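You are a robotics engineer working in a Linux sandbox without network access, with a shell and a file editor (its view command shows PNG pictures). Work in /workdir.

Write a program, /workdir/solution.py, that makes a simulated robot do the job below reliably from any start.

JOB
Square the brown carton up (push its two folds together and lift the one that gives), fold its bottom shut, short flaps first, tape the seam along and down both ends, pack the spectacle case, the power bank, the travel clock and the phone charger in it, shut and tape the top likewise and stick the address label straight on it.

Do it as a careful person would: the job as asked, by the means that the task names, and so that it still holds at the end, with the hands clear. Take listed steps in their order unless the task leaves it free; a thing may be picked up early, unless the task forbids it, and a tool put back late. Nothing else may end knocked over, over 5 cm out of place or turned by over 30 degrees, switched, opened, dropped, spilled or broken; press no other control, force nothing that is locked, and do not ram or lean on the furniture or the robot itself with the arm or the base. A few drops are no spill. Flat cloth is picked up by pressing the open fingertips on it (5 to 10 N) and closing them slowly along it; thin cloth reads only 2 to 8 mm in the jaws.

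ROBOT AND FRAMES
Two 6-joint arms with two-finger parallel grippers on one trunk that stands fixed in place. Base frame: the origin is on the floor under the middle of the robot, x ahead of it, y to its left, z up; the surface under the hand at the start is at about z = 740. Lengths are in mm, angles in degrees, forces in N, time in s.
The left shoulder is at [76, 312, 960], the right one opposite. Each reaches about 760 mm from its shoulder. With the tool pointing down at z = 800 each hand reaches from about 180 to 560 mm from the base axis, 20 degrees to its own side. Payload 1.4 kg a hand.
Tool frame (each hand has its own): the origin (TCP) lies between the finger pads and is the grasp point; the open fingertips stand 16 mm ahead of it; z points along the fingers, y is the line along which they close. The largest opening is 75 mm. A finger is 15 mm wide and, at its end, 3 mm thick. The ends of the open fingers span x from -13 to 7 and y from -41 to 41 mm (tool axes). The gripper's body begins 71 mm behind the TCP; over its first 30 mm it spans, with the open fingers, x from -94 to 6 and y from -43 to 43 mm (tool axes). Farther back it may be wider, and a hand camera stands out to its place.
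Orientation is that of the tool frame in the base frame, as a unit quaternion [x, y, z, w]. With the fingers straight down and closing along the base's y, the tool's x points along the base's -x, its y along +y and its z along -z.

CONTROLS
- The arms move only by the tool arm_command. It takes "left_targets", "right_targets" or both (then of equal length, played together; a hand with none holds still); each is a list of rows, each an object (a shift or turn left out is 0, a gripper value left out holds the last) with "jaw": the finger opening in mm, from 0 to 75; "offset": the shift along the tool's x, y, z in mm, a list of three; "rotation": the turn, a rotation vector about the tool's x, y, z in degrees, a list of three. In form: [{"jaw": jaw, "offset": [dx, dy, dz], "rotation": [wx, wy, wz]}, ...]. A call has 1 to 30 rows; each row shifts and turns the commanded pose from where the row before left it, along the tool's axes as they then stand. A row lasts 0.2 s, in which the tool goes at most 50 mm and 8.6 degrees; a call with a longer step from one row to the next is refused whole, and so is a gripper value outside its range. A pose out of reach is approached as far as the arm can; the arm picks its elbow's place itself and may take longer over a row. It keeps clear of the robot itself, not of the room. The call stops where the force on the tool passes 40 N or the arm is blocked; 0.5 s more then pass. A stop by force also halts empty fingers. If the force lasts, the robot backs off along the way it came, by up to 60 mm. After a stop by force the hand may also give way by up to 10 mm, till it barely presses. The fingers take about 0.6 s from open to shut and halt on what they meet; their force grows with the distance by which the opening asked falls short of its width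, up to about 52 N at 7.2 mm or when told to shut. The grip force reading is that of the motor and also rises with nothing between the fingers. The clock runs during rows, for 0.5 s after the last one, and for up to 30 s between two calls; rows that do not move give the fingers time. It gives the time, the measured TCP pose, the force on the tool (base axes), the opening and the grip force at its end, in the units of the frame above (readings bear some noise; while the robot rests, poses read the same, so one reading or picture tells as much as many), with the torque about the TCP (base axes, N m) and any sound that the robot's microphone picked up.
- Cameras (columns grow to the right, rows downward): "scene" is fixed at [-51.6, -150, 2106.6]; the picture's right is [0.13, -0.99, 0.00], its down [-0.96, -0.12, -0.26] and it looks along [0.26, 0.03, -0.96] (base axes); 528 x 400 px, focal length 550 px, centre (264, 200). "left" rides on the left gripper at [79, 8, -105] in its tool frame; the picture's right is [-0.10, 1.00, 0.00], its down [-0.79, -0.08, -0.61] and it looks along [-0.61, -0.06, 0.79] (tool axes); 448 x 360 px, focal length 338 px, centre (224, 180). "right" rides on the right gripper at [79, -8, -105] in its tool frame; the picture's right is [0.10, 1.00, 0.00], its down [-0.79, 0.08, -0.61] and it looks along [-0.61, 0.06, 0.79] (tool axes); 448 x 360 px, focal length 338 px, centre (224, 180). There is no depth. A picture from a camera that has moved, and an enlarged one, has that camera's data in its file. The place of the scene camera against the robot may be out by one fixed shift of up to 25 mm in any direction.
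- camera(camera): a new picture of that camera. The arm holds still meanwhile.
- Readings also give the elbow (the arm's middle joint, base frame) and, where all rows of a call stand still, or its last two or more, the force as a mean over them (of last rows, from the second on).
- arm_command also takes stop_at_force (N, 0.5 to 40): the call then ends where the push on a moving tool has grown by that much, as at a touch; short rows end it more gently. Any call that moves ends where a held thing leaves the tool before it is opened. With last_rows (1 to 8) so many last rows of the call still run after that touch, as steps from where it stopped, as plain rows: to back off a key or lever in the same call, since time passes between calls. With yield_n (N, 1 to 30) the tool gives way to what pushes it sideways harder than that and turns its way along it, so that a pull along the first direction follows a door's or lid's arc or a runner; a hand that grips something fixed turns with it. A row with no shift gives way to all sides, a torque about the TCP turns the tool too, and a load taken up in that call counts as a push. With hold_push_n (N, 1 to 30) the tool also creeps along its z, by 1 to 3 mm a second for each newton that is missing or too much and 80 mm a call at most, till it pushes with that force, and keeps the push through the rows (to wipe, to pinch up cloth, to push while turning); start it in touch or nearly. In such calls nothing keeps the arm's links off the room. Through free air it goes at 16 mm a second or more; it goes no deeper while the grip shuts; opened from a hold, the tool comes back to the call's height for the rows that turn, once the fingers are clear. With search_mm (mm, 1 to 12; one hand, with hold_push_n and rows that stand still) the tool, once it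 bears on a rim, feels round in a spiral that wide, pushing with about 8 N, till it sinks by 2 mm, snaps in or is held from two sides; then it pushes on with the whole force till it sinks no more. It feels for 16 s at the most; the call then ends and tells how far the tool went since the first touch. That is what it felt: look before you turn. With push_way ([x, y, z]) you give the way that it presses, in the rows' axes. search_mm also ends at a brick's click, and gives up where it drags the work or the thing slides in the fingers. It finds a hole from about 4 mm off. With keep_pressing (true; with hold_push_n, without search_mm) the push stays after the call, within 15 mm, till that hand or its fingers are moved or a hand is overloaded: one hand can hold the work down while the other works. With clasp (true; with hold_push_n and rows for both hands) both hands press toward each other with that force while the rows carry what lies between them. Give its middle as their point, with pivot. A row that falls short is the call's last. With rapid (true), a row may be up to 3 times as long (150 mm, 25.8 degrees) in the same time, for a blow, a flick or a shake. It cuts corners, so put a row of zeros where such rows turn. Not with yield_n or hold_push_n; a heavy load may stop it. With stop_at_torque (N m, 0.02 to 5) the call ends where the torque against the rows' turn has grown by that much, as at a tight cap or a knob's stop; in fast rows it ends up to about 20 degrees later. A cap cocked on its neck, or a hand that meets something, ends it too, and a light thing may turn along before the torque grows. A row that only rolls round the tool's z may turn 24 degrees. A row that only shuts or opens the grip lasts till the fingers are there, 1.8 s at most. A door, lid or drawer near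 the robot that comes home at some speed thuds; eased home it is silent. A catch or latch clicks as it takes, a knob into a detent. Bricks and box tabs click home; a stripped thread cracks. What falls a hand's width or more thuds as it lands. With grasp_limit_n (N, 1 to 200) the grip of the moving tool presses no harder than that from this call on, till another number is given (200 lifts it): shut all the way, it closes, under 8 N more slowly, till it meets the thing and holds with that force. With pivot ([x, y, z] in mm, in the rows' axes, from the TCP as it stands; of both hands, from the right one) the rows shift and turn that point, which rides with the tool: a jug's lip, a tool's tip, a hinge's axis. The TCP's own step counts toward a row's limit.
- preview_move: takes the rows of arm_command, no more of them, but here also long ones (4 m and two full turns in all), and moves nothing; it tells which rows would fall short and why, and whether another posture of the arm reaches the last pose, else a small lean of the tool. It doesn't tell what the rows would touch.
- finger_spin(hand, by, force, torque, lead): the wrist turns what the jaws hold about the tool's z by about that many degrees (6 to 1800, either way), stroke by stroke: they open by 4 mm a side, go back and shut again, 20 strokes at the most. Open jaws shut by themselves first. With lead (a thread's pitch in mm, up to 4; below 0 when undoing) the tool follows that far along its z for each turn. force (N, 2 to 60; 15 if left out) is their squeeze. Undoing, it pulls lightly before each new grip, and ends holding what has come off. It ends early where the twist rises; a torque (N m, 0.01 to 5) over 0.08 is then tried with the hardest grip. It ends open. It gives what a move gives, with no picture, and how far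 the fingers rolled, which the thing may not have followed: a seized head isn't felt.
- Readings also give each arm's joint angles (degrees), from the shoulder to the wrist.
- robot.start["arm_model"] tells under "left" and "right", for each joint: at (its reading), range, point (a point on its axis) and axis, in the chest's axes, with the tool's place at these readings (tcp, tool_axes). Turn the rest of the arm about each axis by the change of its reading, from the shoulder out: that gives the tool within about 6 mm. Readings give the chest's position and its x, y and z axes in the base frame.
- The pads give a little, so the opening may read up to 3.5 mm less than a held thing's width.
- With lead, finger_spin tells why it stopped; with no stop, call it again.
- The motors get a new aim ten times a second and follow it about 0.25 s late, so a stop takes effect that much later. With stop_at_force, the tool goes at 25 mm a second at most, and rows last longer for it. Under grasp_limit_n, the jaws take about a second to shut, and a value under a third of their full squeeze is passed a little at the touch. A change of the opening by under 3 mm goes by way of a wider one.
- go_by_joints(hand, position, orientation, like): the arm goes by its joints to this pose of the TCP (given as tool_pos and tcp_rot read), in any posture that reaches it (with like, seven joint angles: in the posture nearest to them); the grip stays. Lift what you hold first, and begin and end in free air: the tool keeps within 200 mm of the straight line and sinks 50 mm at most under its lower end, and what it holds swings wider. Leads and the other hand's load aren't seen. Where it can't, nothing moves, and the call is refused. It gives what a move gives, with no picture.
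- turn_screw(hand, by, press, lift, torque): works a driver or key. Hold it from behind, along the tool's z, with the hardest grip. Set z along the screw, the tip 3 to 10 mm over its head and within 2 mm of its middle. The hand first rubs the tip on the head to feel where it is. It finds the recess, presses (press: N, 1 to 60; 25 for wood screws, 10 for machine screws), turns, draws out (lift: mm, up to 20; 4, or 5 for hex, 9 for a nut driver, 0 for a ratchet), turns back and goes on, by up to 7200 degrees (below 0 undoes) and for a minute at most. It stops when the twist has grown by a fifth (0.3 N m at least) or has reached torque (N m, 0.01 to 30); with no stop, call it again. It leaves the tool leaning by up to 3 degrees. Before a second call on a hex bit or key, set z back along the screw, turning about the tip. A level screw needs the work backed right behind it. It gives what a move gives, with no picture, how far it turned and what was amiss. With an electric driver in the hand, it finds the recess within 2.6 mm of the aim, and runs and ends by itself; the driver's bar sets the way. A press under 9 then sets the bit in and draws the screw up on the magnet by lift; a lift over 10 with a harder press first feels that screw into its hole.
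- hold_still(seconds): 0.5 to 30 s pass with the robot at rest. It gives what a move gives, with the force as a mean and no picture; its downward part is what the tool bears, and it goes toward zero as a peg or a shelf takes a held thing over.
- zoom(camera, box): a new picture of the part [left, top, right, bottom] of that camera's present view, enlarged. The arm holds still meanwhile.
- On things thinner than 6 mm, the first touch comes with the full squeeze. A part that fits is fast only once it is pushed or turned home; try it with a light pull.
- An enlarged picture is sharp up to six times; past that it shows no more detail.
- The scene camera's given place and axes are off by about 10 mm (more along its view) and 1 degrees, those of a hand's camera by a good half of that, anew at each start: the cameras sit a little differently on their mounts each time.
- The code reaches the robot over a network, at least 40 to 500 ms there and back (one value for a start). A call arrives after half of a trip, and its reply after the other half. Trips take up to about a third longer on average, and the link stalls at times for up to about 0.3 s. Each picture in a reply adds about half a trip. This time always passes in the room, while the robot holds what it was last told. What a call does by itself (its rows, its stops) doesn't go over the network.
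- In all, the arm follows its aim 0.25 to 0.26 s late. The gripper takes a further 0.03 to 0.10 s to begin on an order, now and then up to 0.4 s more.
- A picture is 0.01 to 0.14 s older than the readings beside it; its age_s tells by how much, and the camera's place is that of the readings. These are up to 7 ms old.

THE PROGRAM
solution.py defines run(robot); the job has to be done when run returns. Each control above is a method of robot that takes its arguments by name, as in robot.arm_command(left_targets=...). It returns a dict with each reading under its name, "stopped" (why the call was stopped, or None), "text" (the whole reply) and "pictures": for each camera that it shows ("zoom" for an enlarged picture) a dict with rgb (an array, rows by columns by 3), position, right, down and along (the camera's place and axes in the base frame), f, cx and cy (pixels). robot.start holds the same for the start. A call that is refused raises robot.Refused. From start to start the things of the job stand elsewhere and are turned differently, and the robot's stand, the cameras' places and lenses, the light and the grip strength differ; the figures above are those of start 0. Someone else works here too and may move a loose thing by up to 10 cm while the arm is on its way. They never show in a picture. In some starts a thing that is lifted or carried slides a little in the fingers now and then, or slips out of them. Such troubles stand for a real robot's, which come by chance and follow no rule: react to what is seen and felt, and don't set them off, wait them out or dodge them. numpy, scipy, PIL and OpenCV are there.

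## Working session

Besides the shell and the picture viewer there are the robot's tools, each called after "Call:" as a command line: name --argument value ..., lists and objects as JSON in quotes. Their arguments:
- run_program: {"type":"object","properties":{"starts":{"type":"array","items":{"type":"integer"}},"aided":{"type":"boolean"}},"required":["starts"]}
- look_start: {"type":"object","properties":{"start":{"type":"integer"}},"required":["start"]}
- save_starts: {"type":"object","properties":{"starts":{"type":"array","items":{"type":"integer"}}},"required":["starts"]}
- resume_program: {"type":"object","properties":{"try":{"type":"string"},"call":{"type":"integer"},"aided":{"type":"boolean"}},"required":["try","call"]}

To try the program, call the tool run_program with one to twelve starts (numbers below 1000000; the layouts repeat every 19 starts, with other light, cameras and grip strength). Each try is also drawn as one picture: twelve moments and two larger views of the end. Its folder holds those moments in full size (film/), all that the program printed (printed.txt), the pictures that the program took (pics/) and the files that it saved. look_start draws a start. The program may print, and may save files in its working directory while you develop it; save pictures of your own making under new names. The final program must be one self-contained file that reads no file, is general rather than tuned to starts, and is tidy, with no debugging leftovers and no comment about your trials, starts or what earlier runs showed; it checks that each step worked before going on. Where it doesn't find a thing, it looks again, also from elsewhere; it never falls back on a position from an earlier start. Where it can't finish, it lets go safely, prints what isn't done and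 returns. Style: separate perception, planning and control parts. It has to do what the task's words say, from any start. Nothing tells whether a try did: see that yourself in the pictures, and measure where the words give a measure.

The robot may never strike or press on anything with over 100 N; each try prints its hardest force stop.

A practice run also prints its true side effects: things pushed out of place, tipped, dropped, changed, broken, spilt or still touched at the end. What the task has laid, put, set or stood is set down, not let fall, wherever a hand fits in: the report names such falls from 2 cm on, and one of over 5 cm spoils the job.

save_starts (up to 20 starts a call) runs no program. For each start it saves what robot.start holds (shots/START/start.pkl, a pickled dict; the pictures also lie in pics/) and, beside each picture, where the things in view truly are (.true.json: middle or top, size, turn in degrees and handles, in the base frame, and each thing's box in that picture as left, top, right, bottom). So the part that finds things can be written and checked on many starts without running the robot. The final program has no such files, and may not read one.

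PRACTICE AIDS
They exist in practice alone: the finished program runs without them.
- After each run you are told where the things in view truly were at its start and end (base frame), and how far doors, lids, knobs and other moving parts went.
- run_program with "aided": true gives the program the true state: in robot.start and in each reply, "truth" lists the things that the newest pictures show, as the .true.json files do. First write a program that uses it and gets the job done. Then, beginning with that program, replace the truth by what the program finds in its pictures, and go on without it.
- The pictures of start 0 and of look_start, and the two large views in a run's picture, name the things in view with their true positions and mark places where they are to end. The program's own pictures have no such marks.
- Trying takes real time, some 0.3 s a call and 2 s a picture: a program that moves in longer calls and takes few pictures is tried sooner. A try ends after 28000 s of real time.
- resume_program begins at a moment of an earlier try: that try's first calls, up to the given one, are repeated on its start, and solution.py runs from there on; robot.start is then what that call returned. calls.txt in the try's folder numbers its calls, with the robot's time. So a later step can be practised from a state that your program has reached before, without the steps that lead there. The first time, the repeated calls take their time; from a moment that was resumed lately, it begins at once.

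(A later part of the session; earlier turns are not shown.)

Call:
run_program --starts '[155,131,145,133,135,140,141,142,143,144]' --aided true

```text
start 155: the program ran to its end; ended at 1778 s after 783 calls; force stops 0; side effects: none; picture: runs/112_start155/film.png
truly, at the start (base frame, mm): spectacle case middle [427.0, 91.0, 757.0], turned -119.0 degrees; brown carton inside top [440.0, -264.0, 818.0], turned -89.0 degrees; power bank middle [577.0, 191.0, 751.0], turned 172.0 degrees; travel clock middle [466.0, -63.0, 753.0], turned 156.0 degrees; phone charger middle [557.0, 1.0, 754.0], turned -57.0 degrees; address label middle [683.0, 41.0, 815.0], turned -95.0 degrees; brown carton left bottom flap middle [399.0, -229.0, 748.0], turned to 0.0 degrees (shut 90.0, open 0.0); brown carton front bottom flap middle [396.0, -265.0, 742.0], turned to 0.0 degrees (shut 90.0, open 0.0); brown carton left wall middle [484.0, -228.0, 748.0], turned to 2.0 degrees (shut 90.0, open 0.0); brown carton back bottom flap middle [398.0, -415.0, 751.0], turned to 0.0 degrees (shut 90.0, open 0.0); brown carton back wall middle [487.0, -413.0, 751.0], turned to 178.0 degrees (shut 90.0, open 0.0); brown carton left top flap middle [569.0, -227.0, 748.0], turned to 0.0 degrees (shut 90.0, open 0.0); brown carton front top flap middle [574.0, -262.0, 742.0], turned to 0.0 degrees (shut 90.0, open 0.0); brown carton back top flap middle [576.0, -412.0, 751.0], turned to 0.0 degrees (shut 90.0, open 0.0); carton leaflet middle [705.0, -270.0, 883.0], turned -92.0 degrees
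truly, at the end (base frame, mm): brown carton middle [498.0, -124.0, 792.0], turned -88.0 degrees; address label middle [397.0, -110.0, 846.0], turned -177.0 degrees; brown carton right top flap middle [424.0, -200.0, 839.0], turned to 90.0 degrees (shut 90.0, open 0.0); brown carton right wall middle [425.0, -238.0, 792.0], turned to 90.1 degrees (shut 90.0, open 0.0); brown carton back top flap middle [382.0, -127.0, 843.0], turned to 90.3 degrees (shut 90.0, open 0.0); brown carton back wall middle [344.0, -129.0, 792.0], turned to 89.9 degrees (shut 90.0, open 0.0); brown carton front top flap middle [460.0, -125.0, 843.0], turned to 90.2 degrees (shut 90.0, open 0.0); brown carton left top flap middle [418.0, -53.0, 839.0], turned to 90.0 degrees (shut 90.0, open 0.0); red tape gun middle [515.0, -648.0, 769.0], turned 30.0 degrees
truly, parts that move: brown carton left bottom flap turns from 90 (shut) to 0 (open) degrees: 0 at the start, 0 to 155.7 on the way, 89.7 at the end; brown carton front bottom flap turns from 90 (shut) to 0 (open) degrees: 0 at the start, -0.4 to 90.6 on the way, 90 at the end; brown carton left wall turns from 90 (shut) to 0 (open) degrees: 2 at the start, 2 to 135 on the way, 90.1 at the end; brown carton back bottom flap turns from 90 (shut) to 0 (open) degrees: 0 at the start, 0 to 90.5 on the way, 90 at the end; brown carton back wall turns from 90 (shut) to 0 (open) degrees: 178 at the start, 45 to 178 on the way, 89.9 at the end; brown carton left top flap turns from 90 (shut) to 0 (open) degrees: 0 at the start, 0 to 138.6 on the way, 90 at the end; brown carton front top flap turns from 90 (shut) to 0 (open) degrees: 0 at the start, -1.5 to 90.3 on the way, 90.2 at the end; brown carton back top flap turns from 90 (shut) to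 0 (open) degrees: 0 at the start, -0.7 to 90.3 on the way, 90.3 at the end
1@51 2@80 3@140 4@158 <174> Setback: stopped in row 3 (left hand): the arm was blocked; the commanded pose is now the measured one
5@216 6@229 7@260 8@281 9@360 10@381 11@394 12@442 13@485 14@533 15@593 16@613 17@635 18@712 19@727 20@748 21@776 22@781 23@783 real 1814 cpu 218

start 131: the program ran to its end; ended at 1727 s after 758 calls; force stops 0; side effects: none; picture: runs/112_start131/film.png
truly, at the start (base frame, mm): spectacle case middle [544.0, 212.0, 757.0], turned 34.0 degrees; brown carton inside top [394.0, -200.0, 818.0], turned -98.0 degrees; power bank middle [349.0, -17.0, 751.0], turned -18.0 degrees; travel clock middle [403.0, 223.0, 753.0], turned 112.0 degrees; phone charger middle [455.0, 21.0, 754.0], turned -12.0 degrees; address label middle [550.0, 33.0, 815.0], turned -80.0 degrees; brown carton left bottom flap middle [358.0, -160.0, 748.0], turned to 0.0 degrees (shut 90.0, open 0.0); brown carton front bottom flap middle [350.0, -194.0, 742.0], turned to 0.0 degrees (shut 90.0, open 0.0); brown carton left wall middle [443.0, -171.0, 748.0], turned to 2.0 degrees (shut 90.0, open 0.0); brown carton back bottom flap middle [330.0, -343.0, 751.0], turned to 0.0 degrees (shut 90.0, open 0.0); brown carton back wall middle [418.0, -355.0, 751.0], turned to 178.0 degrees (shut 90.0, open 0.0); brown carton left top flap middle [527.0, -183.0, 748.0], turned to 0.0 degrees (shut 90.0, open 0.0); brown carton front top flap middle [526.0, -218.0, 742.0], turned to 0.0 degrees (shut 90.0, open 0.0); brown carton back top flap middle [506.0, -366.0, 751.0], turned to 0.0 degrees (shut 90.0, open 0.0); carton leaflet middle [662.0, -267.0, 883.0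], turned -90.0 degrees; label feeder middle [576.0, 38.0, 777.0], turned -80.0 degrees
truly, at the end (base frame, mm): brown carton middle [490.0, -131.0, 792.0], turned -89.0 degrees; address label middle [386.0, -130.0, 846.0], turned -179.0 degrees; brown carton right top flap middle [414.0, -209.0, 837.0], turned to 92.6 degrees (shut 90.0, open 0.0); brown carton right wall middle [416.0, -247.0, 792.0], turned to 88.4 degrees (shut 90.0, open 0.0); brown carton back top flap middle [375.0, -138.0, 843.0], turned to 90.3 degrees (shut 90.0, open 0.0); brown carton back wall middle [337.0, -139.0, 792.0], turned to 91.6 degrees (shut 90.0, open 0.0); brown carton front top flap middle [452.0, -132.0, 843.0], turned to 90.2 degrees (shut 90.0, open 0.0); brown carton left top flap middle [413.0, -61.0, 839.0], turned to 90.0 degrees (shut 90.0, open 0.0); red tape gun middle [488.0, -609.0, 769.0], turned 23.0 degrees; carton leaflet middle [662.0, -267.0, 883.0], turned -90.0 degrees; brown carton left wall middle [411.0, -23.0, 792.0], turned to 88.4 degrees (shut 90.0, open 0.0)
truly, parts that move: brown carton left bottom flap turns from 90 (shut) to 0 (open) degrees: 0 at the start, 0 to 153.2 on the way, 89.7 at the end; brown carton front bottom flap turns from 90 (shut) to 0 (open) degrees: 0 at the start, 0 to 90.5 on the way, 90 at the end; brown carton left wall turns from 90 (shut) to 0 (open) degrees: 2 at the start, 2 to 135.1 on the way, 88.4 at the end; brown carton back bottom flap turns from 90 (shut) to 0 (open) degrees: 0 at the start, 0 to 90.5 on the way, 90 at the end; brown carton back wall turns from 90 (shut) to 0 (open) degrees: 178 at the start, 45 to 178 on the way, 91.6 at the end; brown carton left top flap turns from 90 (shut)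 to 0 (open) degrees: 0 at the start, 0 to 138.5 on the way, 90 at the end; brown carton front top flap turns from 90 (shut) to 0 (open) degrees: 0 at the start, -2.1 to 90.4 on the way, 90.2 at the end; brown carton back top flap turns from 90 (shut) to 0 (open) degrees: 0 at the start, -2.9 to 90.4 on the way, 90.3 at the end
1@48 2@78 3@120 4@137 5@167 6@191 7@222 8@241 9@311 10@324 11@337 12@385 13@443 14@487 15@537 16@568 <587> Setback: a flap did not go down
17@627 18@693 19@706 20@726 21@751 22@756 23@758 real 1835 cpu 251

start 145: the program ran to its end; ended at 1569 s after 666 calls; force stops 0; side effects: none; picture: runs/112_start145/film.png
truly, at the start (base frame, mm): spectacle case middle [369.0, 173.0, 757.0], turned 14.0 degrees; brown carton inside top [445.0, -195.0, 818.0], turned -90.0 degrees; power bank middle [445.0, 24.0, 751.0], turned 100.0 degrees; travel clock middle [546.0, 218.0, 753.0], turned -15.0 degrees; phone charger middle [571.0, 114.0, 754.0], turned 31.0 degrees; address label middle [660.0, 70.0, 815.0], turned -90.0 degrees; brown carton left bottom flap middle [405.0, -160.0, 748.0], turned to 0.0 degrees (shut 90.0, open 0.0); brown carton front bottom flap middle [401.0, -195.0, 742.0], turned to 0.0 degrees (shut 90.0, open 0.0); brown carton left wall middle [490.0, -160.0, 748.0], turned to 2.0 degrees (shut 90.0, open 0.0); brown carton back bottom flap middle [401.0, -345.0, 751.0], turned to 0.0 degrees (shut 90.0, open 0.0); brown carton back wall middle [490.0, -345.0, 751.0], turned to 178.0 degrees (shut 90.0, open 0.0); brown carton left top flap middle [575.0, -160.0, 748.0], turned to 0.0 degrees (shut 90.0, open 0.0); brown carton front top flap middle [579.0, -195.0, 742.0], turned to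 0.0 degrees (shut 90.0, open 0.0); brown carton back top flap middle [579.0, -345.0, 751.0], turned to 0.0 degrees (shut 90.0, open 0.0); carton leaflet middle [718.0, -260.0, 883.0], turned -90.0 degrees
truly, at the end (base frame, mm): brown carton middle [489.0, -119.0, 792.0], turned -89.0 degrees; address label middle [385.0, -113.0, 845.0], turned -179.0 degrees; brown carton right top flap middle [413.0, -194.0, 839.0], turned to 90.0 degrees (shut 90.0, open 0.0); brown carton right wall middle [413.0, -232.0, 792.0], turned to 90.0 degrees (shut 90.0, open 0.0); brown carton back top flap middle [374.0, -120.0, 843.0], turned to 90.3 degrees (shut 90.0, open 0.0); brown carton back wall middle [335.0, -121.0, 792.0], turned to 90.0 degrees (shut 90.0, open 0.0); brown carton front top flap middle [451.0, -120.0, 843.0], turned to 90.2 degrees (shut 90.0, open 0.0); brown carton left top flap middle [411.0, -46.0, 839.0], turned to 90.0 degrees (shut 90.0, open 0.0); red tape gun middle [531.0, -586.0, 769.0], turned 6.0 degrees
truly, parts that move: brown carton left bottom flap turns from 90 (shut) to 0 (open) degrees: 0 at the start, 0 to 154.9 on the way, 89.7 at the end; brown carton front bottom flap turns from 90 (shut) to 0 (open) degrees: 0 at the start, 0 to 90.6 on the way, 90 at the end; brown carton left wall turns from 90 (shut) to 0 (open) degrees: 2 at the start, 2 to 135 on the way, 90 at the end; brown carton back bottom flap turns from 90 (shut) to 0 (open) degrees: 0 at the start, 0 to 90.6 on the way, 90 at the end; brown carton back wall turns from 90 (shut) to 0 (open) degrees: 178 at the start, 45 to 178 on the way, 90 at the end; brown carton left top flap turns from 90 (shut) to 0 (open) degrees: 0 at the start, 0 to 138.6 on the way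, 90 at the end; brown carton front top flap turns from 90 (shut) to 0 (open) degrees: 0 at the start, -5.6 to 90.3 on the way, 90.2 at the end; brown carton back top flap turns from 90 (shut) to 0 (open) degrees: 0 at the start, -0.6 to 90.3 on the way, 90.3 at the end
1@49 2@78 3@94 4@113 5@143 6@156 7@188 8@206 9@281 10@294 11@307 12@352 13@395 14@447 15@496 16@514 17@534 18@598 19@612 20@633 21@659 22@664 23@666 real 1704 cpu 221

start 133: the program ran to its end; ended at 1850 s after 699 calls; force stops 0; side effects: none; picture: runs/112_start133/film.png
truly, at the start (base frame, mm): brown carton middle [270.0, -113.0, 742.0], turned -85.0 degrees; spectacle case middle [346.0, 208.0, 757.0], turned -148.0 degrees; brown carton inside top [226.0, -117.0, 818.0], turned -85.0 degrees; power bank middle [306.0, 68.0, 751.0], turned -61.0 degrees; travel clock middle [428.0, 79.0, 753.0], turned 6.0 degrees; phone charger middle [523.0, 230.0, 754.0], turned -112.0 degrees; address label middle [530.0, 94.0, 815.0], turned -96.0 degrees; brown carton left wall middle [267.0, -78.0, 748.0], turned to 2.0 degrees (shut 90.0, open 0.0); brown carton left bottom flap middle [183.0, -85.0, 748.0], turned to 0.0 degrees (shut 90.0, open 0.0); brown carton front bottom flap middle [182.0, -120.0, 742.0], turned to 0.0 degrees (shut 90.0, open 0.0); brown carton left top flap middle [352.0, -70.0, 748.0], turned to 0.0 degrees (shut 90.0, open 0.0); brown carton front top flap middle [359.0, -105.0, 742.0], turned to 0.0 degrees (shut 90.0, open 0.0); label feeder middle [556.0, 91.0, 777.0], turned -96.0 degrees; brown carton back wall middle [283.0, -262.0, 751.0], turned to 178.0 degrees (shut 90.0, open 0.0); brown carton back bottom flap middle [195.0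, -270.0, 751.0], turned to 0.0 degrees (shut 90.0, open 0.0); brown carton back top flap middle [372.0, -254.0, 751.0], turned to 0.0 degrees (shut 90.0, open 0.0)
truly, at the end (base frame, mm): brown carton middle [481.0, -120.0, 792.0], turned -89.0 degrees; address label middle [376.0, -110.0, 845.0], turned -178.0 degrees; brown carton right top flap middle [406.0, -195.0, 839.0], turned to 90.0 degrees (shut 90.0, open 0.0); brown carton right wall middle [407.0, -233.0, 792.0], turned to 90.4 degrees (shut 90.0, open 0.0); brown carton back top flap middle [365.0, -122.0, 843.0], turned to 90.3 degrees (shut 90.0, open 0.0); red tape gun middle [410.0, -535.0, 769.0], turned 13.0 degrees; brown carton back wall middle [327.0, -123.0, 792.0], turned to 89.6 degrees (shut 90.0, open 0.0); brown carton front top flap middle [443.0, -121.0, 843.0], turned to 90.2 degrees (shut 90.0, open 0.0); carton leaflet middle [569.0, -210.0, 883.0], turned -90.0 degrees; brown carton left top flap middle [402.0, -48.0, 836.0], turned to 94.2 degrees (shut 90.0, open 0.0)
truly, parts that move: brown carton left wall turns from 90 (shut) to 0 (open) degrees: 2 at the start, 2 to 135 on the way, 90.4 at the end; brown carton left bottom flap turns from 90 (shut) to 0 (open) degrees: 0 at the start, 0 to 158.1 on the way, 89.7 at the end; brown carton front bottom flap turns from 90 (shut) to 0 (open) degrees: 0 at the start, -0.1 to 90.6 on the way, 90 at the end; brown carton left top flap turns from 90 (shut) to 0 (open) degrees: 0 at the start, 0 to 156.1 on the way, 94.2 at the end; brown carton front top flap turns from 90 (shut) to 0 (open) degrees: 0 at the start, -2.9 to 90.4 on the way, 90.2 at the end; brown carton back wall turns from 90 (shut) to 0 (open) degrees: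 178 at the start, 45 to 178 on the way, 89.6 at the end; brown carton back bottom flap turns from 90 (shut) to 0 (open) degrees: 0 at the start, 0 to 90.6 on the way, 90 at the end; brown carton back top flap turns from 90 (shut) to 0 (open) degrees: 0 at the start, -0.3 to 90.4 on the way, 90.3 at the end
1@48 2@77 3@142 4@159 5@188 6@201 7@233 8@251 9@321 10@333 11@346 12@393 13@432 14@474 15@522 16@554 17@574 18@634 19@649 20@668 21@692 22@697 23@699 real 1868 cpu 239

start 135: the program ran to its end; ended at 1533 s after 670 calls; force stops 0; side effects: none; picture: runs/112_start135/film.png
truly, at the start (base frame, mm): brown carton middle [340.0, -145.0, 742.0], turned -90.0 degrees; spectacle case middle [317.0, 196.0, 757.0], turned -174.0 degrees; brown carton inside top [295.0, -145.0, 818.0], turned -90.0 degrees; power bank middle [221.0, 102.0, 751.0], turned -84.0 degrees; travel clock middle [412.0, 9.0, 753.0], turned -96.0 degrees; phone charger middle [345.0, 87.0, 754.0], turned 76.0 degrees; address label middle [510.0, 120.0, 815.0], turned -90.0 degrees; brown carton left wall middle [340.0, -110.0, 748.0], turned to 2.0 degrees (shut 90.0, open 0.0); brown carton left bottom flap middle [255.0, -110.0, 748.0], turned to 0.0 degrees (shut 90.0, open 0.0); brown carton front bottom flap middle [251.0, -145.0, 742.0], turned to 0.0 degrees (shut 90.0, open 0.0); brown carton left top flap middle [425.0, -110.0, 748.0], turned to 0.0 degrees (shut 90.0, open 0.0); brown carton front top flap middle [429.0, -145.0, 742.0], turned to 0.0 degrees (shut 90.0, open 0.0); brown carton back wall middle [340.0, -295.0, 751.0], turned to 178.0 degrees (shut 90.0, open 0.0); brown carton back bottom flap middle [251.0, -295.0, 751.0], turned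 to 0.0 degrees (shut 90.0, open 0.0); brown carton back top flap middle [429.0, -295.0, 751.0], turned to 0.0 degrees (shut 90.0, open 0.0); carton leaflet middle [569.0, -210.0, 883.0], turned -90.0 degrees
truly, at the end (base frame, mm): brown carton middle [478.0, -124.0, 792.0], turned -90.0 degrees; address label middle [368.0, -120.0, 845.0], turned -180.0 degrees; brown carton right top flap middle [402.0, -199.0, 839.0], turned to 89.9 degrees (shut 90.0, open 0.0); brown carton right wall middle [402.0, -237.0, 792.0], turned to 89.7 degrees (shut 90.0, open 0.0); brown carton back top flap middle [363.0, -125.0, 843.0], turned to 90.2 degrees (shut 90.0, open 0.0); red tape gun middle [381.0, -541.0, 769.0], turned 5.0 degrees; brown carton back wall middle [325.0, -126.0, 792.0], turned to 90.3 degrees (shut 90.0, open 0.0); brown carton front top flap middle [440.0, -124.0, 843.0], turned to 90.2 degrees (shut 90.0, open 0.0); carton leaflet middle [569.0, -210.0, 883.0], turned -90.0 degrees; brown carton left top flap middle [401.0, -51.0, 839.0], turned to 89.9 degrees (shut 90.0, open 0.0); label feeder middle [536.0, 120.0, 777.0], turned -90.0 degrees
truly, parts that move: brown carton left wall turns from 90 (shut) to 0 (open) degrees: 2 at the start, 2 to 135 on the way, 89.7 at the end; brown carton left bottom flap turns from 90 (shut) to 0 (open) degrees: 0 at the start, 0 to 156.5 on the way, 89.7 at the end; brown carton front bottom flap turns from 90 (shut) to 0 (open) degrees: 0 at the start, -0.1 to 90.7 on the way, 90 at the end; brown carton left top flap turns from 90 (shut) to 0 (open) degrees: 0 at the start, 0 to 138.6 on the way, 89.9 at the end; brown carton front top flap turns from 90 (shut) to 0 (open) degrees: 0 at the start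, -2.5 to 90.3 on the way, 90.2 at the end; brown carton back wall turns from 90 (shut) to 0 (open) degrees: 178 at the start, 45 to 178 on the way, 90.3 at the end; brown carton back bottom flap turns from 90 (shut) to 0 (open) degrees: 0 at the start, 0 to 90.5 on the way, 90 at the end; brown carton back top flap turns from 90 (shut) to 0 (open) degrees: 0 at the start, -0.4 to 90.3 on the way, 90.2 at the end
1@48 2@77 3@109 4@126 5@156 6@170 7@202 8@220 9@287 10@300 11@313 12@361 13@405 14@448 15@492 16@523 17@543 18@607 19@619 20@638 21@662 22@668 23@670 real 1676 cpu 220

start 140: the program ran to its end; ended at 1696 s after 660 calls; force stops 0; side effects: none; picture: runs/112_start140/film.png
truly, at the start (base frame, mm): spectacle case middle [423.0, 201.0, 757.0], turned 80.0 degrees; brown carton inside top [295.0, -195.0, 818.0], turned -90.0 degrees; travel clock middle [421.0, -15.0, 753.0], turned -11.0 degrees; phone charger middle [285.0, 221.0, 754.0], turned 159.0 degrees; address label middle [510.0, 70.0, 815.0], turned -90.0 degrees; brown carton left wall middle [340.0, -160.0, 748.0], turned to 2.0 degrees (shut 90.0, open 0.0); brown carton left top flap middle [425.0, -160.0, 748.0], turned to 0.0 degrees (shut 90.0, open 0.0); brown carton front top flap middle [429.0, -195.0, 742.0], turned to 0.0 degrees (shut 90.0, open 0.0); carton leaflet middle [568.0, -260.0, 883.0], turned -90.0 degrees; brown carton left bottom flap middle [255.0, -160.0, 748.0], turned to 0.0 degrees (shut 90.0, open 0.0); brown carton front bottom flap middle [251.0, -195.0, 742.0], turned to 0.0 degrees (shut 90.0, open 0.0); brown carton back wall middle [340.0, -345.0, 751.0], turned to 178.0 degrees (shut 90.0, open 0.0); brown carton back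 top flap middle [429.0, -345.0, 751.0], turned to 0.0 degrees (shut 90.0, open 0.0); brown carton back bottom flap middle [251.0, -345.0, 751.0], turned to 0.0 degrees (shut 90.0, open 0.0); label feeder middle [536.0, 70.0, 777.0], turned -90.0 degrees; red tape gun middle [378.0, -593.0, 769.0], turned 5.0 degrees
truly, at the end (base frame, mm): brown carton middle [475.0, -117.0, 792.0], turned -89.0 degrees; address label middle [366.0, -115.0, 846.0], turned -179.0 degrees; brown carton right top flap middle [400.0, -192.0, 837.0], turned to 92.9 degrees (shut 90.0, open 0.0); brown carton right wall middle [400.0, -230.0, 792.0], turned to 90.0 degrees (shut 90.0, open 0.0); brown carton back top flap middle [359.0, -119.0, 843.0], turned to 90.4 degrees (shut 90.0, open 0.0); brown carton back wall middle [321.0, -120.0, 792.0], turned to 90.0 degrees (shut 90.0, open 0.0); red tape gun middle [380.0, -590.0, 769.0], turned 5.0 degrees; brown carton front top flap middle [436.0, -118.0, 843.0], turned to 90.3 degrees (shut 90.0, open 0.0); carton leaflet middle [568.0, -260.0, 883.0], turned -90.0 degrees; brown carton left top flap middle [396.0, -45.0, 839.0], turned to 90.3 degrees (shut 90.0, open 0.0); brown carton left wall middle [395.0, -7.0, 792.0], turned to 90.0 degrees (shut 90.0, open 0.0)
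truly, parts that move: brown carton left wall turns from 90 (shut) to 0 (open) degrees: 2 at the start, 2 to 135.1 on the way, 90 at the end; brown carton left top flap turns from 90 (shut) to 0 (open) degrees: 0 at the start, 0 to 138.6 on the way, 90.3 at the end; brown carton front top flap turns from 90 (shut) to 0 (open) degrees: 0 at the start, -4.2 to 90.5 on the way, 90.3 at the end; brown carton left bottom flap turns from 90 (shut) to 0 (open) degrees: 0 at the start, 0 to 155.8 on the way, 89.7 at the end; brown carton front bottom flap turns from 90 (shut) to 0 (open) degrees: 0 at the start, 0 to 90.6 on the way, 90 at the end; brown carton back wall turns from 90 (shut) to 0 (open) degrees: 178 at the start, 45 to 178 on the way, 90 at the end; brown carton back top flap turns from 90 (shut) to 0 (open) degrees: 0 at the start, 0 to 90.5 on the way, 90.4 at the end; brown carton back bottom flap turns from 90 (shut) to 0 (open) degrees: 0 at the start, 0 to 90.6 on the way, 90 at the end
1@51 2@80 3@102 4@117 5@146 6@159 7@190 8@208 9@277 10@291 11@304 12@349 <365> Setback: stopped in row 4 (left hand): the held thing left the tool; the commanded pose is now the measured one
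13@402 14@447 15@487 16@517 17@538 18@596 19@611 20@632 21@653 22@658 23@660 real 1773 cpu 216

start 141: the program ran to its end; ended at 1424 s after 838 calls; force stops 0; side effects: lost bank on the floor; lost bank was dropped, not set down; power bank was let fall 70 cm into its place; picture: runs/112_start141/film.png
truly, at the start (base frame, mm): spectacle case middle [257.0, 113.0, 757.0], turned -76.0 degrees; brown carton inside top [295.0, -145.0, 818.0], turned -90.0 degrees; power bank middle [233.0, 20.0, 751.0], turned 99.0 degrees; travel clock middle [477.0, 247.0, 753.0], turned -108.0 degrees; phone charger middle [394.0, 265.0, 754.0], turned -91.0 degrees; address label middle [510.0, 120.0, 815.0], turned -90.0 degrees; brown carton left wall middle [340.0, -110.0, 748.0], turned to 2.0 degrees (shut 90.0, open 0.0); brown carton left bottom flap middle [255.0, -110.0, 748.0], turned to 0.0 degrees (shut 90.0, open 0.0); brown carton front bottom flap middle [251.0, -145.0, 742.0], turned to 0.0 degrees (shut 90.0, open 0.0); brown carton left top flap middle [425.0, -110.0, 748.0], turned to 0.0 degrees (shut 90.0, open 0.0); brown carton front top flap middle [429.0, -145.0, 742.0], turned to 0.0 degrees (shut 90.0, open 0.0); brown carton back wall middle [340.0, -295.0, 751.0], turned to 178.0 degrees (shut 90.0, open 0.0); brown carton back bottom flap middle [251.0, -295.0, 751.0], turned to 0.0 degrees (shut 90.0, open 0.0); carton leaflet middle [569.0, -210.0, 883.0], turned -90.0 degrees; brown carton back top flap middle [429.0, -295.0, 751.0], turned to 0.0 degrees (shut 90.0, open 0.0); label feeder middle [536.0, 120.0, 777.0], turned -90.0 degrees
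truly, at the end (base frame, mm): brown carton middle [467.0, -116.0, 792.0], turned -84.0 degrees; spectacle case middle [435.0, -122.0, 765.0], turned 7.0 degrees; brown carton inside top [390.0, -124.0, 748.0], turned -84.0 degrees; travel clock middle [477.0, 247.0, 753.0], turned -108.0 degrees; phone charger middle [394.0, 265.0, 754.0], turned -91.0 degrees; address label middle [510.0, 120.0, 815.0], turned -90.0 degrees; brown carton right top flap middle [402.0, -236.0, 877.0], turned to 0.0 degrees (shut 90.0, open 0.0); brown carton left top flap middle [378.0, -14.0, 877.0], turned to -0.0 degrees (shut 90.0, open 0.0); brown carton back top flap middle [315.0, -134.0, 881.0], turned to 1.2 degrees (shut 90.0, open 0.0); brown carton right wall middle [402.0, -236.0, 792.0], turned to 89.2 degrees (shut 90.0, open 0.0); brown carton left wall middle [378.0, -14.0, 792.0], turned to 89.2 degrees (shut 90.0, open 0.0); brown carton back wall middle [314.0, -134.0, 792.0], turned to 90.8 degrees (shut 90.0, open 0.0); brown carton right bottom flap middle [398.0, -198.0, 746.0], turned to 90.6 degrees (shut 90.0, open 0.0); brown carton front top flap middle [467.0, -116.0, 881.0], turned to 0.1 degrees (shut 90.0, open 0.0); label feeder middle [536.0, 120.0, 777.0], turned -90.0 degrees; brown carton left bottom flap middle [383.0, -52.0, 746.0], turned to 90.4 degrees (shut 90.0, open 0.0)
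truly, parts that move: brown carton left wall turns from 90 (shut) to 0 (open) degrees: 2 at the start, 2 to 135 on the way, 89.2 at the end; brown carton left bottom flap turns from 90 (shut) to 0 (open) degrees: 0 at the start, 0 to 156.7 on the way, 90.4 at the end; brown carton front bottom flap turns from 90 (shut) to 0 (open) degrees: 0 at the start, -0.1 to 90.6 on the way, 90.4 at the end; brown carton left top flap turns from 90 (shut) to 0 (open) degrees: 0 at the start, 0 to 0 on the way, -0 at the end; brown carton front top flap turns from 90 (shut) to 0 (open) degrees: 0 at the start, -2 to 0.9 on the way, 0.1 at the end; brown carton back wall turns from 90 (shut) to 0 (open) degrees: 178 at the start, 45 to 178 on the way, 90.8 at the end; brown carton back bottom flap turns from 90 (shut) to 0 (open) degrees: 0 at the start, 0 to 90.5 on the way, 90.2 at the end; brown carton back top flap turns from 90 (shut) to 0 (open) degrees: 0 at the start, 0 to 3.8 on the way, 1.2 at the end
1@51 2@80 3@115 4@132 5@161 6@174 7@206 8@228 9@302 10@315 11@328 12@398 <409> Setback: stopped in row 4 (left hand): the held thing left the tool; the commanded pose is now the measured one
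<429> Setback: stopped in row 4 (left hand): the held thing left the tool; the commanded pose is now the measured one
<535> Setback: not found: power bank
<636> Setback: not found: power bank
<737> Setback: not found: power bank
<838> Setback: not found: power bank
FAIL 12 packing the power bank 838 Setback('not found: power bank')
real 1447 cpu 153

start 142: the program ran to its end; ended at 1606 s after 653 calls; force stops 0; side effects: none; picture: runs/112_start142/film.png
truly, at the start (base frame, mm): brown carton middle [340.0, -145.0, 742.0], turned -90.0 degrees; spectacle case middle [219.0, 194.0, 757.0], turned 149.0 degrees; brown carton inside top [295.0, -145.0, 818.0], turned -90.0 degrees; power bank middle [363.0, 45.0, 751.0], turned 102.0 degrees; travel clock middle [380.0, 220.0, 753.0], turned 115.0 degrees; phone charger middle [497.0, 243.0, 754.0], turned 21.0 degrees; address label middle [510.0, 120.0, 815.0], turned -90.0 degrees; brown carton left wall middle [340.0, -110.0, 748.0], turned to 2.0 degrees (shut 90.0, open 0.0); brown carton left top flap middle [425.0, -110.0, 748.0], turned to 0.0 degrees (shut 90.0, open 0.0); brown carton front top flap middle [429.0, -145.0, 742.0], turned to 0.0 degrees (shut 90.0, open 0.0); carton leaflet middle [569.0, -210.0, 883.0], turned -90.0 degrees; brown carton left bottom flap middle [255.0, -110.0, 748.0], turned to 0.0 degrees (shut 90.0, open 0.0); brown carton front bottom flap middle [251.0, -145.0, 742.0], turned to 0.0 degrees (shut 90.0, open 0.0); brown carton back wall middle [340.0, -295.0, 751.0], turned to 178.0 degrees (shut 90.0, open 0.0); brown carton back top flap middle [429.0, -295.0, 751.0], turned to 0.0 degrees (shut 90.0, open 0.0); brown carton back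 bottom flap middle [251.0, -295.0, 751.0], turned to 0.0 degrees (shut 90.0, open 0.0)
truly, at the end (base frame, mm): brown carton middle [478.0, -119.0, 792.0], turned -89.0 degrees; address label middle [372.0, -110.0, 845.0], turned -179.0 degrees; brown carton right top flap middle [402.0, -194.0, 837.0], turned to 92.8 degrees (shut 90.0, open 0.0); brown carton right wall middle [403.0, -233.0, 792.0], turned to 89.4 degrees (shut 90.0, open 0.0); red tape gun middle [383.0, -545.0, 769.0], turned 8.0 degrees; brown carton back top flap middle [363.0, -122.0, 843.0], turned to 90.3 degrees (shut 90.0, open 0.0); brown carton back wall middle [324.0, -122.0, 792.0], turned to 90.6 degrees (shut 90.0, open 0.0); brown carton front top flap middle [440.0, -119.0, 843.0], turned to 90.2 degrees (shut 90.0, open 0.0); carton leaflet middle [569.0, -210.0, 883.0], turned -90.0 degrees; brown carton left top flap middle [401.0, -47.0, 839.0], turned to 90.0 degrees (shut 90.0, open 0.0); label feeder middle [536.0, 120.0, 777.0], turned -90.0 degrees
truly, parts that move: brown carton left wall turns from 90 (shut) to 0 (open) degrees: 2 at the start, 2 to 135 on the way, 89.4 at the end; brown carton left top flap turns from 90 (shut) to 0 (open) degrees: 0 at the start, 0 to 138.5 on the way, 90 at the end; brown carton front top flap turns from 90 (shut) to 0 (open) degrees: 0 at the start, -2.4 to 90.4 on the way, 90.2 at the end; brown carton left bottom flap turns from 90 (shut) to 0 (open) degrees: 0 at the start, 0 to 156.2 on the way, 89.7 at the end; brown carton front bottom flap turns from 90 (shut) to 0 (open) degrees: 0 at the start, 0 to 90.7 on the way, 90 at the end; brown carton back wall turns from 90 (shut) to 0 (open) degrees: 178 at the start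, 45 to 178 on the way, 90.6 at the end; brown carton back top flap turns from 90 (shut) to 0 (open) degrees: 0 at the start, -0.3 to 90.5 on the way, 90.3 at the end; brown carton back bottom flap turns from 90 (shut) to 0 (open) degrees: 0 at the start, 0 to 90.6 on the way, 90 at the end
1@51 2@80 3@97 4@114 5@143 6@156 7@188 8@206 9@272 10@284 11@297 12@343 13@400 14@440 15@484 16@514 17@534 18@586 19@600 20@621 21@646 22@651 23@653 real 1699 cpu 197

start 143: the program ran to its end; ended at 1852 s after 882 calls; force stops 0; side effects: none; picture: runs/112_start143/film.png
truly, at the start (base frame, mm): brown carton middle [300.0, -230.0, 742.0], turned -88.0 degrees; spectacle case middle [283.0, 146.0, 757.0], turned 116.0 degrees; brown carton inside top [255.0, -232.0, 818.0], turned -88.0 degrees; power bank middle [271.0, -17.0, 751.0], turned -13.0 degrees; travel clock middle [429.0, -52.0, 753.0], turned -176.0 degrees; phone charger middle [440.0, 164.0, 754.0], turned -82.0 degrees; address label middle [521.0, 60.0, 815.0], turned -94.0 degrees; brown carton left wall middle [298.0, -195.0, 748.0], turned to 2.0 degrees (shut 90.0, open 0.0); brown carton front bottom flap middle [211.0, -234.0, 742.0], turned to 0.0 degrees (shut 90.0, open 0.0); brown carton left bottom flap middle [213.0, -199.0, 748.0], turned to 0.0 degrees (shut 90.0, open 0.0); brown carton back wall middle [306.0, -380.0, 751.0], turned to 178.0 degrees (shut 90.0, open 0.0); brown carton left top flap middle [383.0, -192.0, 748.0], turned to 0.0 degrees (shut 90.0, open 0.0); brown carton front top flap middle [388.0, -227.0, 742.0], turned to 0.0 degrees (shut 90.0, open 0.0); brown carton back bottom flap middle [217.0, -384.0, 751.0], turned to 0.0 degrees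 (shut 90.0, open 0.0); brown carton back top flap middle [394.0, -376.0, 751.0], turned to 0.0 degrees (shut 90.0, open 0.0); brown carton right wall middle [307.0, -415.0, 744.0], turned to 2.0 degrees (shut 90.0, open 0.0)
truly, at the end (base frame, mm): brown carton middle [321.0, -129.0, 792.0], turned 90.0 degrees; address label middle [369.0, -128.0, 845.0], turned -180.0 degrees; brown carton left top flap middle [398.0, -202.0, 839.0], turned to 90.8 degrees (shut 90.0, open 0.0); brown carton left wall middle [399.0, -240.0, 792.0], turned to 89.3 degrees (shut 90.0, open 0.0); brown carton front top flap middle [359.0, -129.0, 843.0], turned to 90.4 degrees (shut 90.0, open 0.0); carton leaflet middle [564.0, -310.0, 883.0], turned -91.0 degrees; brown carton back top flap middle [436.0, -127.0, 843.0], turned to 90.2 degrees (shut 90.0, open 0.0); brown carton right top flap middle [397.0, -54.0, 836.0], turned to 94.4 degrees (shut 90.0, open 0.0); brown carton back wall middle [474.0, -127.0, 792.0], turned to 90.7 degrees (shut 90.0, open 0.0); red tape gun middle [447.0, -667.0, 769.0], turned -11.0 degrees
truly, parts that move: brown carton left wall turns from 90 (shut) to 0 (open) degrees: 2 at the start, 2 to 135.1 on the way, 89.3 at the end; brown carton front bottom flap turns from 90 (shut) to 0 (open) degrees: 0 at the start, -0.9 to 90.6 on the way, 90 at the end; brown carton left bottom flap turns from 90 (shut) to 0 (open) degrees: 0 at the start, 0 to 157 on the way, 89.7 at the end; brown carton back wall turns from 90 (shut) to 0 (open) degrees: 178 at the start, 45 to 178 on the way, 90.7 at the end; brown carton left top flap turns from 90 (shut) to 0 (open) degrees: 0 at the start, -0.3 to 138.7 on the way, 90.8 at the end; brown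 carton front top flap turns from 90 (shut) to 0 (open) degrees: 0 at the start, -1.2 to 90.5 on the way, 90.4 at the end; brown carton back bottom flap turns from 90 (shut) to 0 (open) degrees: 0 at the start, 0 to 90.5 on the way, 90 at the end; brown carton back top flap turns from 90 (shut) to 0 (open) degrees: 0 at the start, -2.1 to 90.6 on the way, 90.2 at the end
1@51 2@80 3@116 4@137 5@178 6@191 7@230 8@254 9@330 10@347 11@361 12@403 13@446 <498> Setback: the carton is not as it should be
<552> Setback: the left arm cannot take the pose that is needed [from: ] [to: l0s11:carton=-16]
<557> Setback: the right camera has no place to look from
14@568 15@702 16@732 17@757 18@814 19@827 20@848 21@875 22@880 23@882 real 2001 cpu 335

start 144: the program ran to its end; ended at 1567 s after 707 calls; force stops 0; side effects: none; picture: runs/112_start144/film.png
truly, at the start (base frame, mm): spectacle case middle [265.0, 74.0, 757.0], turned 6.0 degrees; brown carton inside top [287.0, -148.0, 818.0], turned -103.0 degrees; power bank middle [397.0, 42.0, 751.0], turned -171.0 degrees; travel clock middle [344.0, 295.0, 753.0], turned 117.0 degrees; phone charger middle [354.0, 175.0, 754.0], turned -98.0 degrees; address label middle [510.0, 137.0, 815.0], turned -122.0 degrees; brown carton left wall middle [338.0, -123.0, 748.0], turned to 2.0 degrees (shut 90.0, open 0.0); brown carton left bottom flap middle [256.0, -105.0, 748.0], turned to 0.0 degrees (shut 90.0, open 0.0); brown carton front bottom flap middle [244.0, -138.0, 742.0], turned to 0.0 degrees (shut 90.0, open 0.0); brown carton left top flap middle [421.0, -142.0, 748.0], turned to 0.0 degrees (shut 90.0, open 0.0); brown carton front top flap middle [417.0, -177.0, 742.0], turned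 to 0.0 degrees (shut 90.0, open 0.0); brown carton back wall middle [298.0, -304.0, 751.0], turned to 178.0 degrees (shut 90.0, open 0.0); brown carton back bottom flap middle [211.0, -284.0, 751.0], turned to 0.0 degrees (shut 90.0, open 0.0); brown carton back top flap middle [384.0, -323.0, 751.0], turned to 0.0 degrees (shut 90.0, open 0.0); brown carton right wall middle [290.0, -338.0, 744.0], turned to 2.0 degrees (shut 90.0, open 0.0); brown carton right bottom flap middle [207.0, -319.0, 744.0], turned to -0.0 degrees (shut 90.0, open 0.0)
truly, at the end (base frame, mm): brown carton middle [463.0, -120.0, 792.0], turned -88.0 degrees; address label middle [357.0, -112.0, 845.0], turned -178.0 degrees; brown carton right top flap middle [388.0, -196.0, 839.0], turned to 90.0 degrees (shut 90.0, open 0.0); brown carton right wall middle [390.0, -234.0, 792.0], turned to 89.7 degrees (shut 90.0, open 0.0); brown carton back top flap middle [348.0, -124.0, 843.0], turned to 90.3 degrees (shut 90.0, open 0.0); brown carton back wall middle [310.0, -125.0, 792.0], turned to 90.3 degrees (shut 90.0, open 0.0); brown carton front top flap middle [425.0, -121.0, 843.0], turned to 90.2 degrees (shut 90.0, open 0.0); red tape gun middle [399.0, -578.0, 769.0], turned -12.0 degrees; carton leaflet middle [571.0, -260.0, 883.0], turned -91.0 degrees; brown carton left top flap middle [384.0, -49.0, 839.0], turned to 90.0 degrees (shut 90.0, open 0.0); label feeder middle [532.0, 123.0, 777.0], turned -122.0 degrees; brown carton left wall middle [383.0, -11.0, 792.0], turned to 89.7 degrees (shut 90.0, open 0.0)
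truly, parts that move: brown carton left wall turns from 90 (shut) to 0 (open) degrees: 2 at the start, 2 to 135 on the way, 89.7 at the end; brown carton left bottom flap turns from 90 (shut) to 0 (open) degrees: 0 at the start, 0 to 157.7 on the way, 89.7 at the end; brown carton front bottom flap turns from 90 (shut) to 0 (open) degrees: 0 at the start, -0.2 to 90.7 on the way, 90 at the end; brown carton left top flap turns from 90 (shut) to 0 (open) degrees: 0 at the start, 0 to 138.6 on the way, 90 at the end; brown carton front top flap turns from 90 (shut) to 0 (open) degrees: 0 at the start, -0.8 to 90.3 on the way, 90.2 at the end; brown carton back wall turns from 90 (shut) to 0 (open) degrees: 178 at the start, 45 to 178 on the way, 90.3 at the end; brown carton back bottom flap turns from 90 (shut) to 0 (open) degrees: 0 at the start, 0 to 90.6 on the way, 90 at the end; brown carton back top flap turns from 90 (shut) to 0 (open) degrees: 0 at the start, -0.6 to 90.3 on the way, 90.3 at the end
1@51 2@80 3@116 4@133 5@162 6@188 7@206 8@224 9@296 10@308 11@321 12@365 13@412 14@460 15@545 16@563 17@583 18@641 19@656 20@674 21@699 22@705 23@707 real 1745 cpu 204
```

```bash
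cd /workdir && dev/s 112 141 398 440 150 | grep -v hol; dev/f 112 141 328 398 120 | head -20
```

```text
# 398 DONE 11 clock 920.5 real 984.7 cpu 129.8
# 398 STEP 12 packing the power bank
# 398 packing power bank {yaw=0.8} 0.3 
399 arm r[270,-386,1020] w75 
# 399 shift plan power bank [0.3 0.3]
400 arm l[420,364,839] w75 
401 arm l[420,364,839] w75 
# 402 spot power bank 1.1 413,369/-2 err -11.9,3.5/-0.3
403 arm l[415,364,805] w72 
404 arm l[418,364,803] w72 
405 arm l[417,364,767] w72 
406 arm l[419,362,764] w72 
# 406 grasp [-0.4 -0.4 -1.4]
# 407 spot power bank 1.1 416,369/-2 err -8.9,2.8/-0.1
408 arm l[420,362,764] w52 
409 arm l[418,361,839] w0 !! stopped in row 4 (left hand): the held thing left the tool; the commanded pose is now the measured one
# 409 lead l 8/1 [ 0 0 -1 0 0 0]
# 409 SETBACK stopped in row 4 (left hand): the held thing left the tool; the commanded pose is now the measured one | <lambda>:2812 pack:2685 pick_up
410 arm l[418,361,839] w0 
411 arm l[418,362,840] w0 r[268,-387,1019] w75 
412 go_ l[418,362,839] w0 
413 go_ r[269,-386,1019] w75 
414 arm l[277,82,1105] w75 r[281,-307,1110] w75 
415 arm l[277,81,1105] w75 r[281,-307,1110] w75 
# 417 carton 0.89 387,-124/6.1 c90.5 f[0 0 0 0] err [-4. 0.9 1.9] | 
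418 arm l[388,360,918] w75 
419 arm l[388,360,918] w75 
# 420 spot power bank 1.1 417,369/-4 err -6.3,2.7/0.0
# 420 packing power bank {yaw=0.8} 0.3 
421 arm r[271,-383,1019] w75 
# 421 shift plan power bank [0.1 0.3]
422 arm l[421,361,840] w75 
423 arm l[421,361,840] w75 
# 424 spot power bank 1.2 413,370/-5 err -10.3,3.6/-0.7
425 arm l[418,362,808] w72 
426 arm l[418,362,770] w72 
# 426 grasp [-1.4 -0.5 -0.6]
# 427 spot power bank 1.1 414,369/-5 err -9.2,3.3/-0.8
428 arm l[419,363,770] w52 
429 arm l[419,363,843] w0 !! heard: thud | stopped in row 4 (left hand): the held thing left the tool; the commanded pose is now the measured one
# 429 lead l 7/1 [ 0 -1 -1 1 0 0]
# 429 SETBACK stopped in row 4 (left hand): the held thing left the tool; the commanded pose is now the measured one | <lambda>:2812 pack:2685 pick_up
430 arm l[419,363,843] w0 
431 arm l[419,363,843] w0 r[271,-383,1018] w75 
432 go_ l[419,363,843] w0 
433 go_ r[270,-384,1018] w75 
434 arm l[278,67,1074] w74 r[294,-302,1117] w75 
435 arm l[278,67,1074] w74 r[293,-302,1117] w75 
# 437 carton 0.90 386,-124/6.4 c89.9 f[0 0 0 0] err [-5.1 0.6 1.9] | 
438 arm l[383,353,926] w74 
439 arm l[384,353,926] w74 
# 440 spot power bank 0.0 none
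# 328 DONE 10 clock 768.0 real 838.4 cpu 106.2
# 328 STEP 11 packing the spectacle case
# 328 packing spectacle case {yaw=0.0} 0.0 
# 329 shift plan spectacle case [0.3 0.1]
# 332 spot spectacle case 1.2 302,212/-44 err -5.0,1.9/0.0
# 337 grasp [-0.5 1.1 -1.1]
# 338 spot spectacle case 1.2 301,211/-44 err -5.9,1.5/0.3
# 343 set down [-4.9 -0.7 5.7] 51.5
# 350 spot spectacle case 0.9 390,84/44 err -0.8,3.7/-0.1
# 353 spot spectacle case 1.1 387,82/44 err -4.0,2.0/0.5
# 354 shift plan spectacle case [14.3 15.3 7.6 7.9]
# 357 spot spectacle case 1.1 386,82/44 err -4.9,2.1/-0.1
# 360 grasp [-1. 0.4 -0.7]
# 361 spot spectacle case 1.1 385,83/44 err -5.6,3.1/0.0
# 367 set down [-4.2 -0.1 7.5] 52.2
# 374 spot spectacle case 1.1 291,70/-177 err -5.0,1.5/0.3
# 379 grasp [-1.9 0.3 -0.3]
# 380 spot spectacle case 1.2 291,71/-177 err -5.0,1.8/0.3
# 389 placed [0.2 -1.6 5.5] c467,-116,792 y-84 t90? e case 416,-125,770 y6 t11
# 393 out c467,-116,792 y-84 t90? e case 435,-122,765 y7 t0
```

```bash
cd /workdir && dev/s 112 143 476 702 130 | grep '^#' | grep -vE 'grasp|set down|span|turned|down [0-9]' | head -50; dev/s 112 155 166 176 170
```

```text
# 481 placed [-2. 1.5 2.7] clock 374,-86,762 y-175 t2 
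# 485 out clock 380,-97,943 y-175 t2 
# 489 carton 0.45 364,-238/2.0 c90.7 f[0 0 0 0] err [108.9 15.2 1.9] | 
# 493 carton 0.47 363,-384/-17.5 c90.7 f[0 0 0 0] err [ 111.5 -104.3 1.9] | 
# 498 carton 0.49 100,-124/-112.0 c90.7 f[0 0 0 0] err [-106.4 61.9 1.9] | 
# 498 SETBACK the carton is not as it should be | <lambda>:2812 pack:2705 see_carton:2008
# 504 carton 0.82 258,-249/1.8 c93.3 f[0 0 0 0] err [3.6 0.9 1.9] | 
# 508 carton 0.85 257,-250/1.5 c92.7 f[0 0 0 0] err [2.8 1.8 1.9] | 
# 508 packing travel clock {yaw=2.0} 4.1 
# 509 shift plan travel clock [69.2 71.9 23.1 23.1]
# 512 spot travel clock 0.0 none
# 515 spot travel clock 0.0 none
# 518 spot travel clock 0.0 none
# 521 spot travel clock 0.0 none
# 524 spot travel clock 0.0 none
# 552 spot travel clock 0.9 299,-318/-5 err -1.6,7.6/-1.1
# 552 shift plan travel clock [716. 717.7 117. 115.8]
# 552 SETBACK the left arm cannot take the pose that is needed [from: ] [to: l0s11:carton=-16] | <lambda>:2812 pack:2685 pick_up:2
# 557 carton 0.76 262,-244/-1.0 c95.0 f[0 0 0 0] err [7.9 7.9 1.9] | 
# 557 SETBACK the right camera has no place to look from | recover:2191 see_carton:1999 look:1937 look_posture:1223
# 562 carton 0.85 258,-248/2.4 c93.0 f[0 0 0 0] err [4.1 1.4 1.9] | 
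# 567 carton 0.81 259,-247/1.4 c93.5 f[0 0 0 0] err [5. 3.2 1.9] | 
# 568 DONE 13 clock 1206.9 real 1480.2 cpu 246.2
# 568 STEP 14 packing the phone charger
# 568 packing phone charger {yaw=1.4} 1.1 
# 569 shift plan phone charger [2.8 2.8]
# 572 spot phone charger 1.1 433,166/8 err -6.6,2.1/-0.1
# 575 spot phone charger 1.0 434,166/8 err -6.1,2.2/0.0
# 587 spot phone charger 0.3 427,-4/-54 err 95.8,-57.6/-7.9
# 590 spot phone charger 0.0 none
# 593 spot phone charger 0.0 none
# 596 spot phone charger 0.0 none
# 599 spot phone charger 0.0 none
# 627 spot phone charger 0.8 329,57/-48 err -2.4,2.7/-1.5
# 631 spot phone charger 0.5 426,-9/10 err 94.5,-63.2/56.1
# 634 spot phone charger 0.0 none
# 637 spot phone charger 0.0 none
# 640 spot phone charger 0.0 none
# 643 spot phone charger 0.1 451,-19/12 err 119.6,-72.8/58.3
# 671 spot phone charger 0.8 328,58/-46 err -2.8,4.5/-0.2
# 689 placed [-3.2 -0.7 12.6] harger 241,-262,795 y-177 t1
# 692 out harger 244,-260,795 y-179 t0
# 696 carton 0.84 258,-248/2.2 c93.5 f[0 0 0 0] err [4. 1.5 1.9] | 
# 701 carton 0.80 258,-248/2.1 c93.5 f[0 0 0 0] err [4. 1.3 1.9] | 
# 701 seen 0.94
# 702 DONE 14 clock 1392.8 real 1621.1 cpu 262.8
# 702 STEP 15 folding the short top flaps
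# 702 tumble {middle=-8.6 skew=-2.8 short_by=-0.1 x=1.7 z=5.5 turning_x=0.0 yaw=0.0} 1.5 pen0.7
# 166 carton 0.82 488,-334/-0.2 c2.0 f[0 0 0 0] err [ 3. 3.8 -0.3] | 
# 166 squaring 0 {x=1.2 left_tilt=35.9 left_late_tilt=51.1 left_lean=-11.4 right_tilt=30.2 right_lean=-20.6} 5.6 
167 arm l[486,-128,797] w0 r[480,-561,798] w0 
168 arm l[488,-129,766] w0 r[481,-562,766] w0 
169 arm l[486,-128,755] w0 r[481,-560,759] w0 
# 169 levels [ -2. 198.6 5.8 -0.8 -202.8 7. ]
170 arm r[484,-520,769] w0 
# 170 contact [ -1.7 199. 6.1 1.3 -166.7 15.1] 8 0.1
171 arm l[484,-134,761] w0 r[483,-514,768] w0 
# 171 0.0 144.2 [ -0.3 200.2 7.1 1. -165.8 15.2] 
172 arm l[484,-134,761] w0 r[482,-513,778] w0 
# 172 5 144.5 [ -0.7 200.4 6.1 -0.2 -164.9 24.8] 
173 arm l[484,-134,761] w0 r[480,-510,796] w0 
# 173 12 144.0 [ -0.3 200.1 6.9 -2.1 -161.4 42.2] 
174 arm l[484,-130,758] w0 r[484,-515,809] w0 !! stopped in row 3 (left hand): the arm was blocked; the commanded pose is now the measured one
# 174 lead l 94/16 [ 4 -2 -1 -10 -7 3] lead r 94/22 [ 5 0 3 13 -11 5]
# 174 SETBACK stopped in row 3 (left hand): the arm was blocked; the commanded pose is now the measured one | square_up:2365 move:1832 play:1818
175 arm l[484,-130,758] w0 r[482,-511,811] w0 
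176 arm l[484,-129,821] w0 
```

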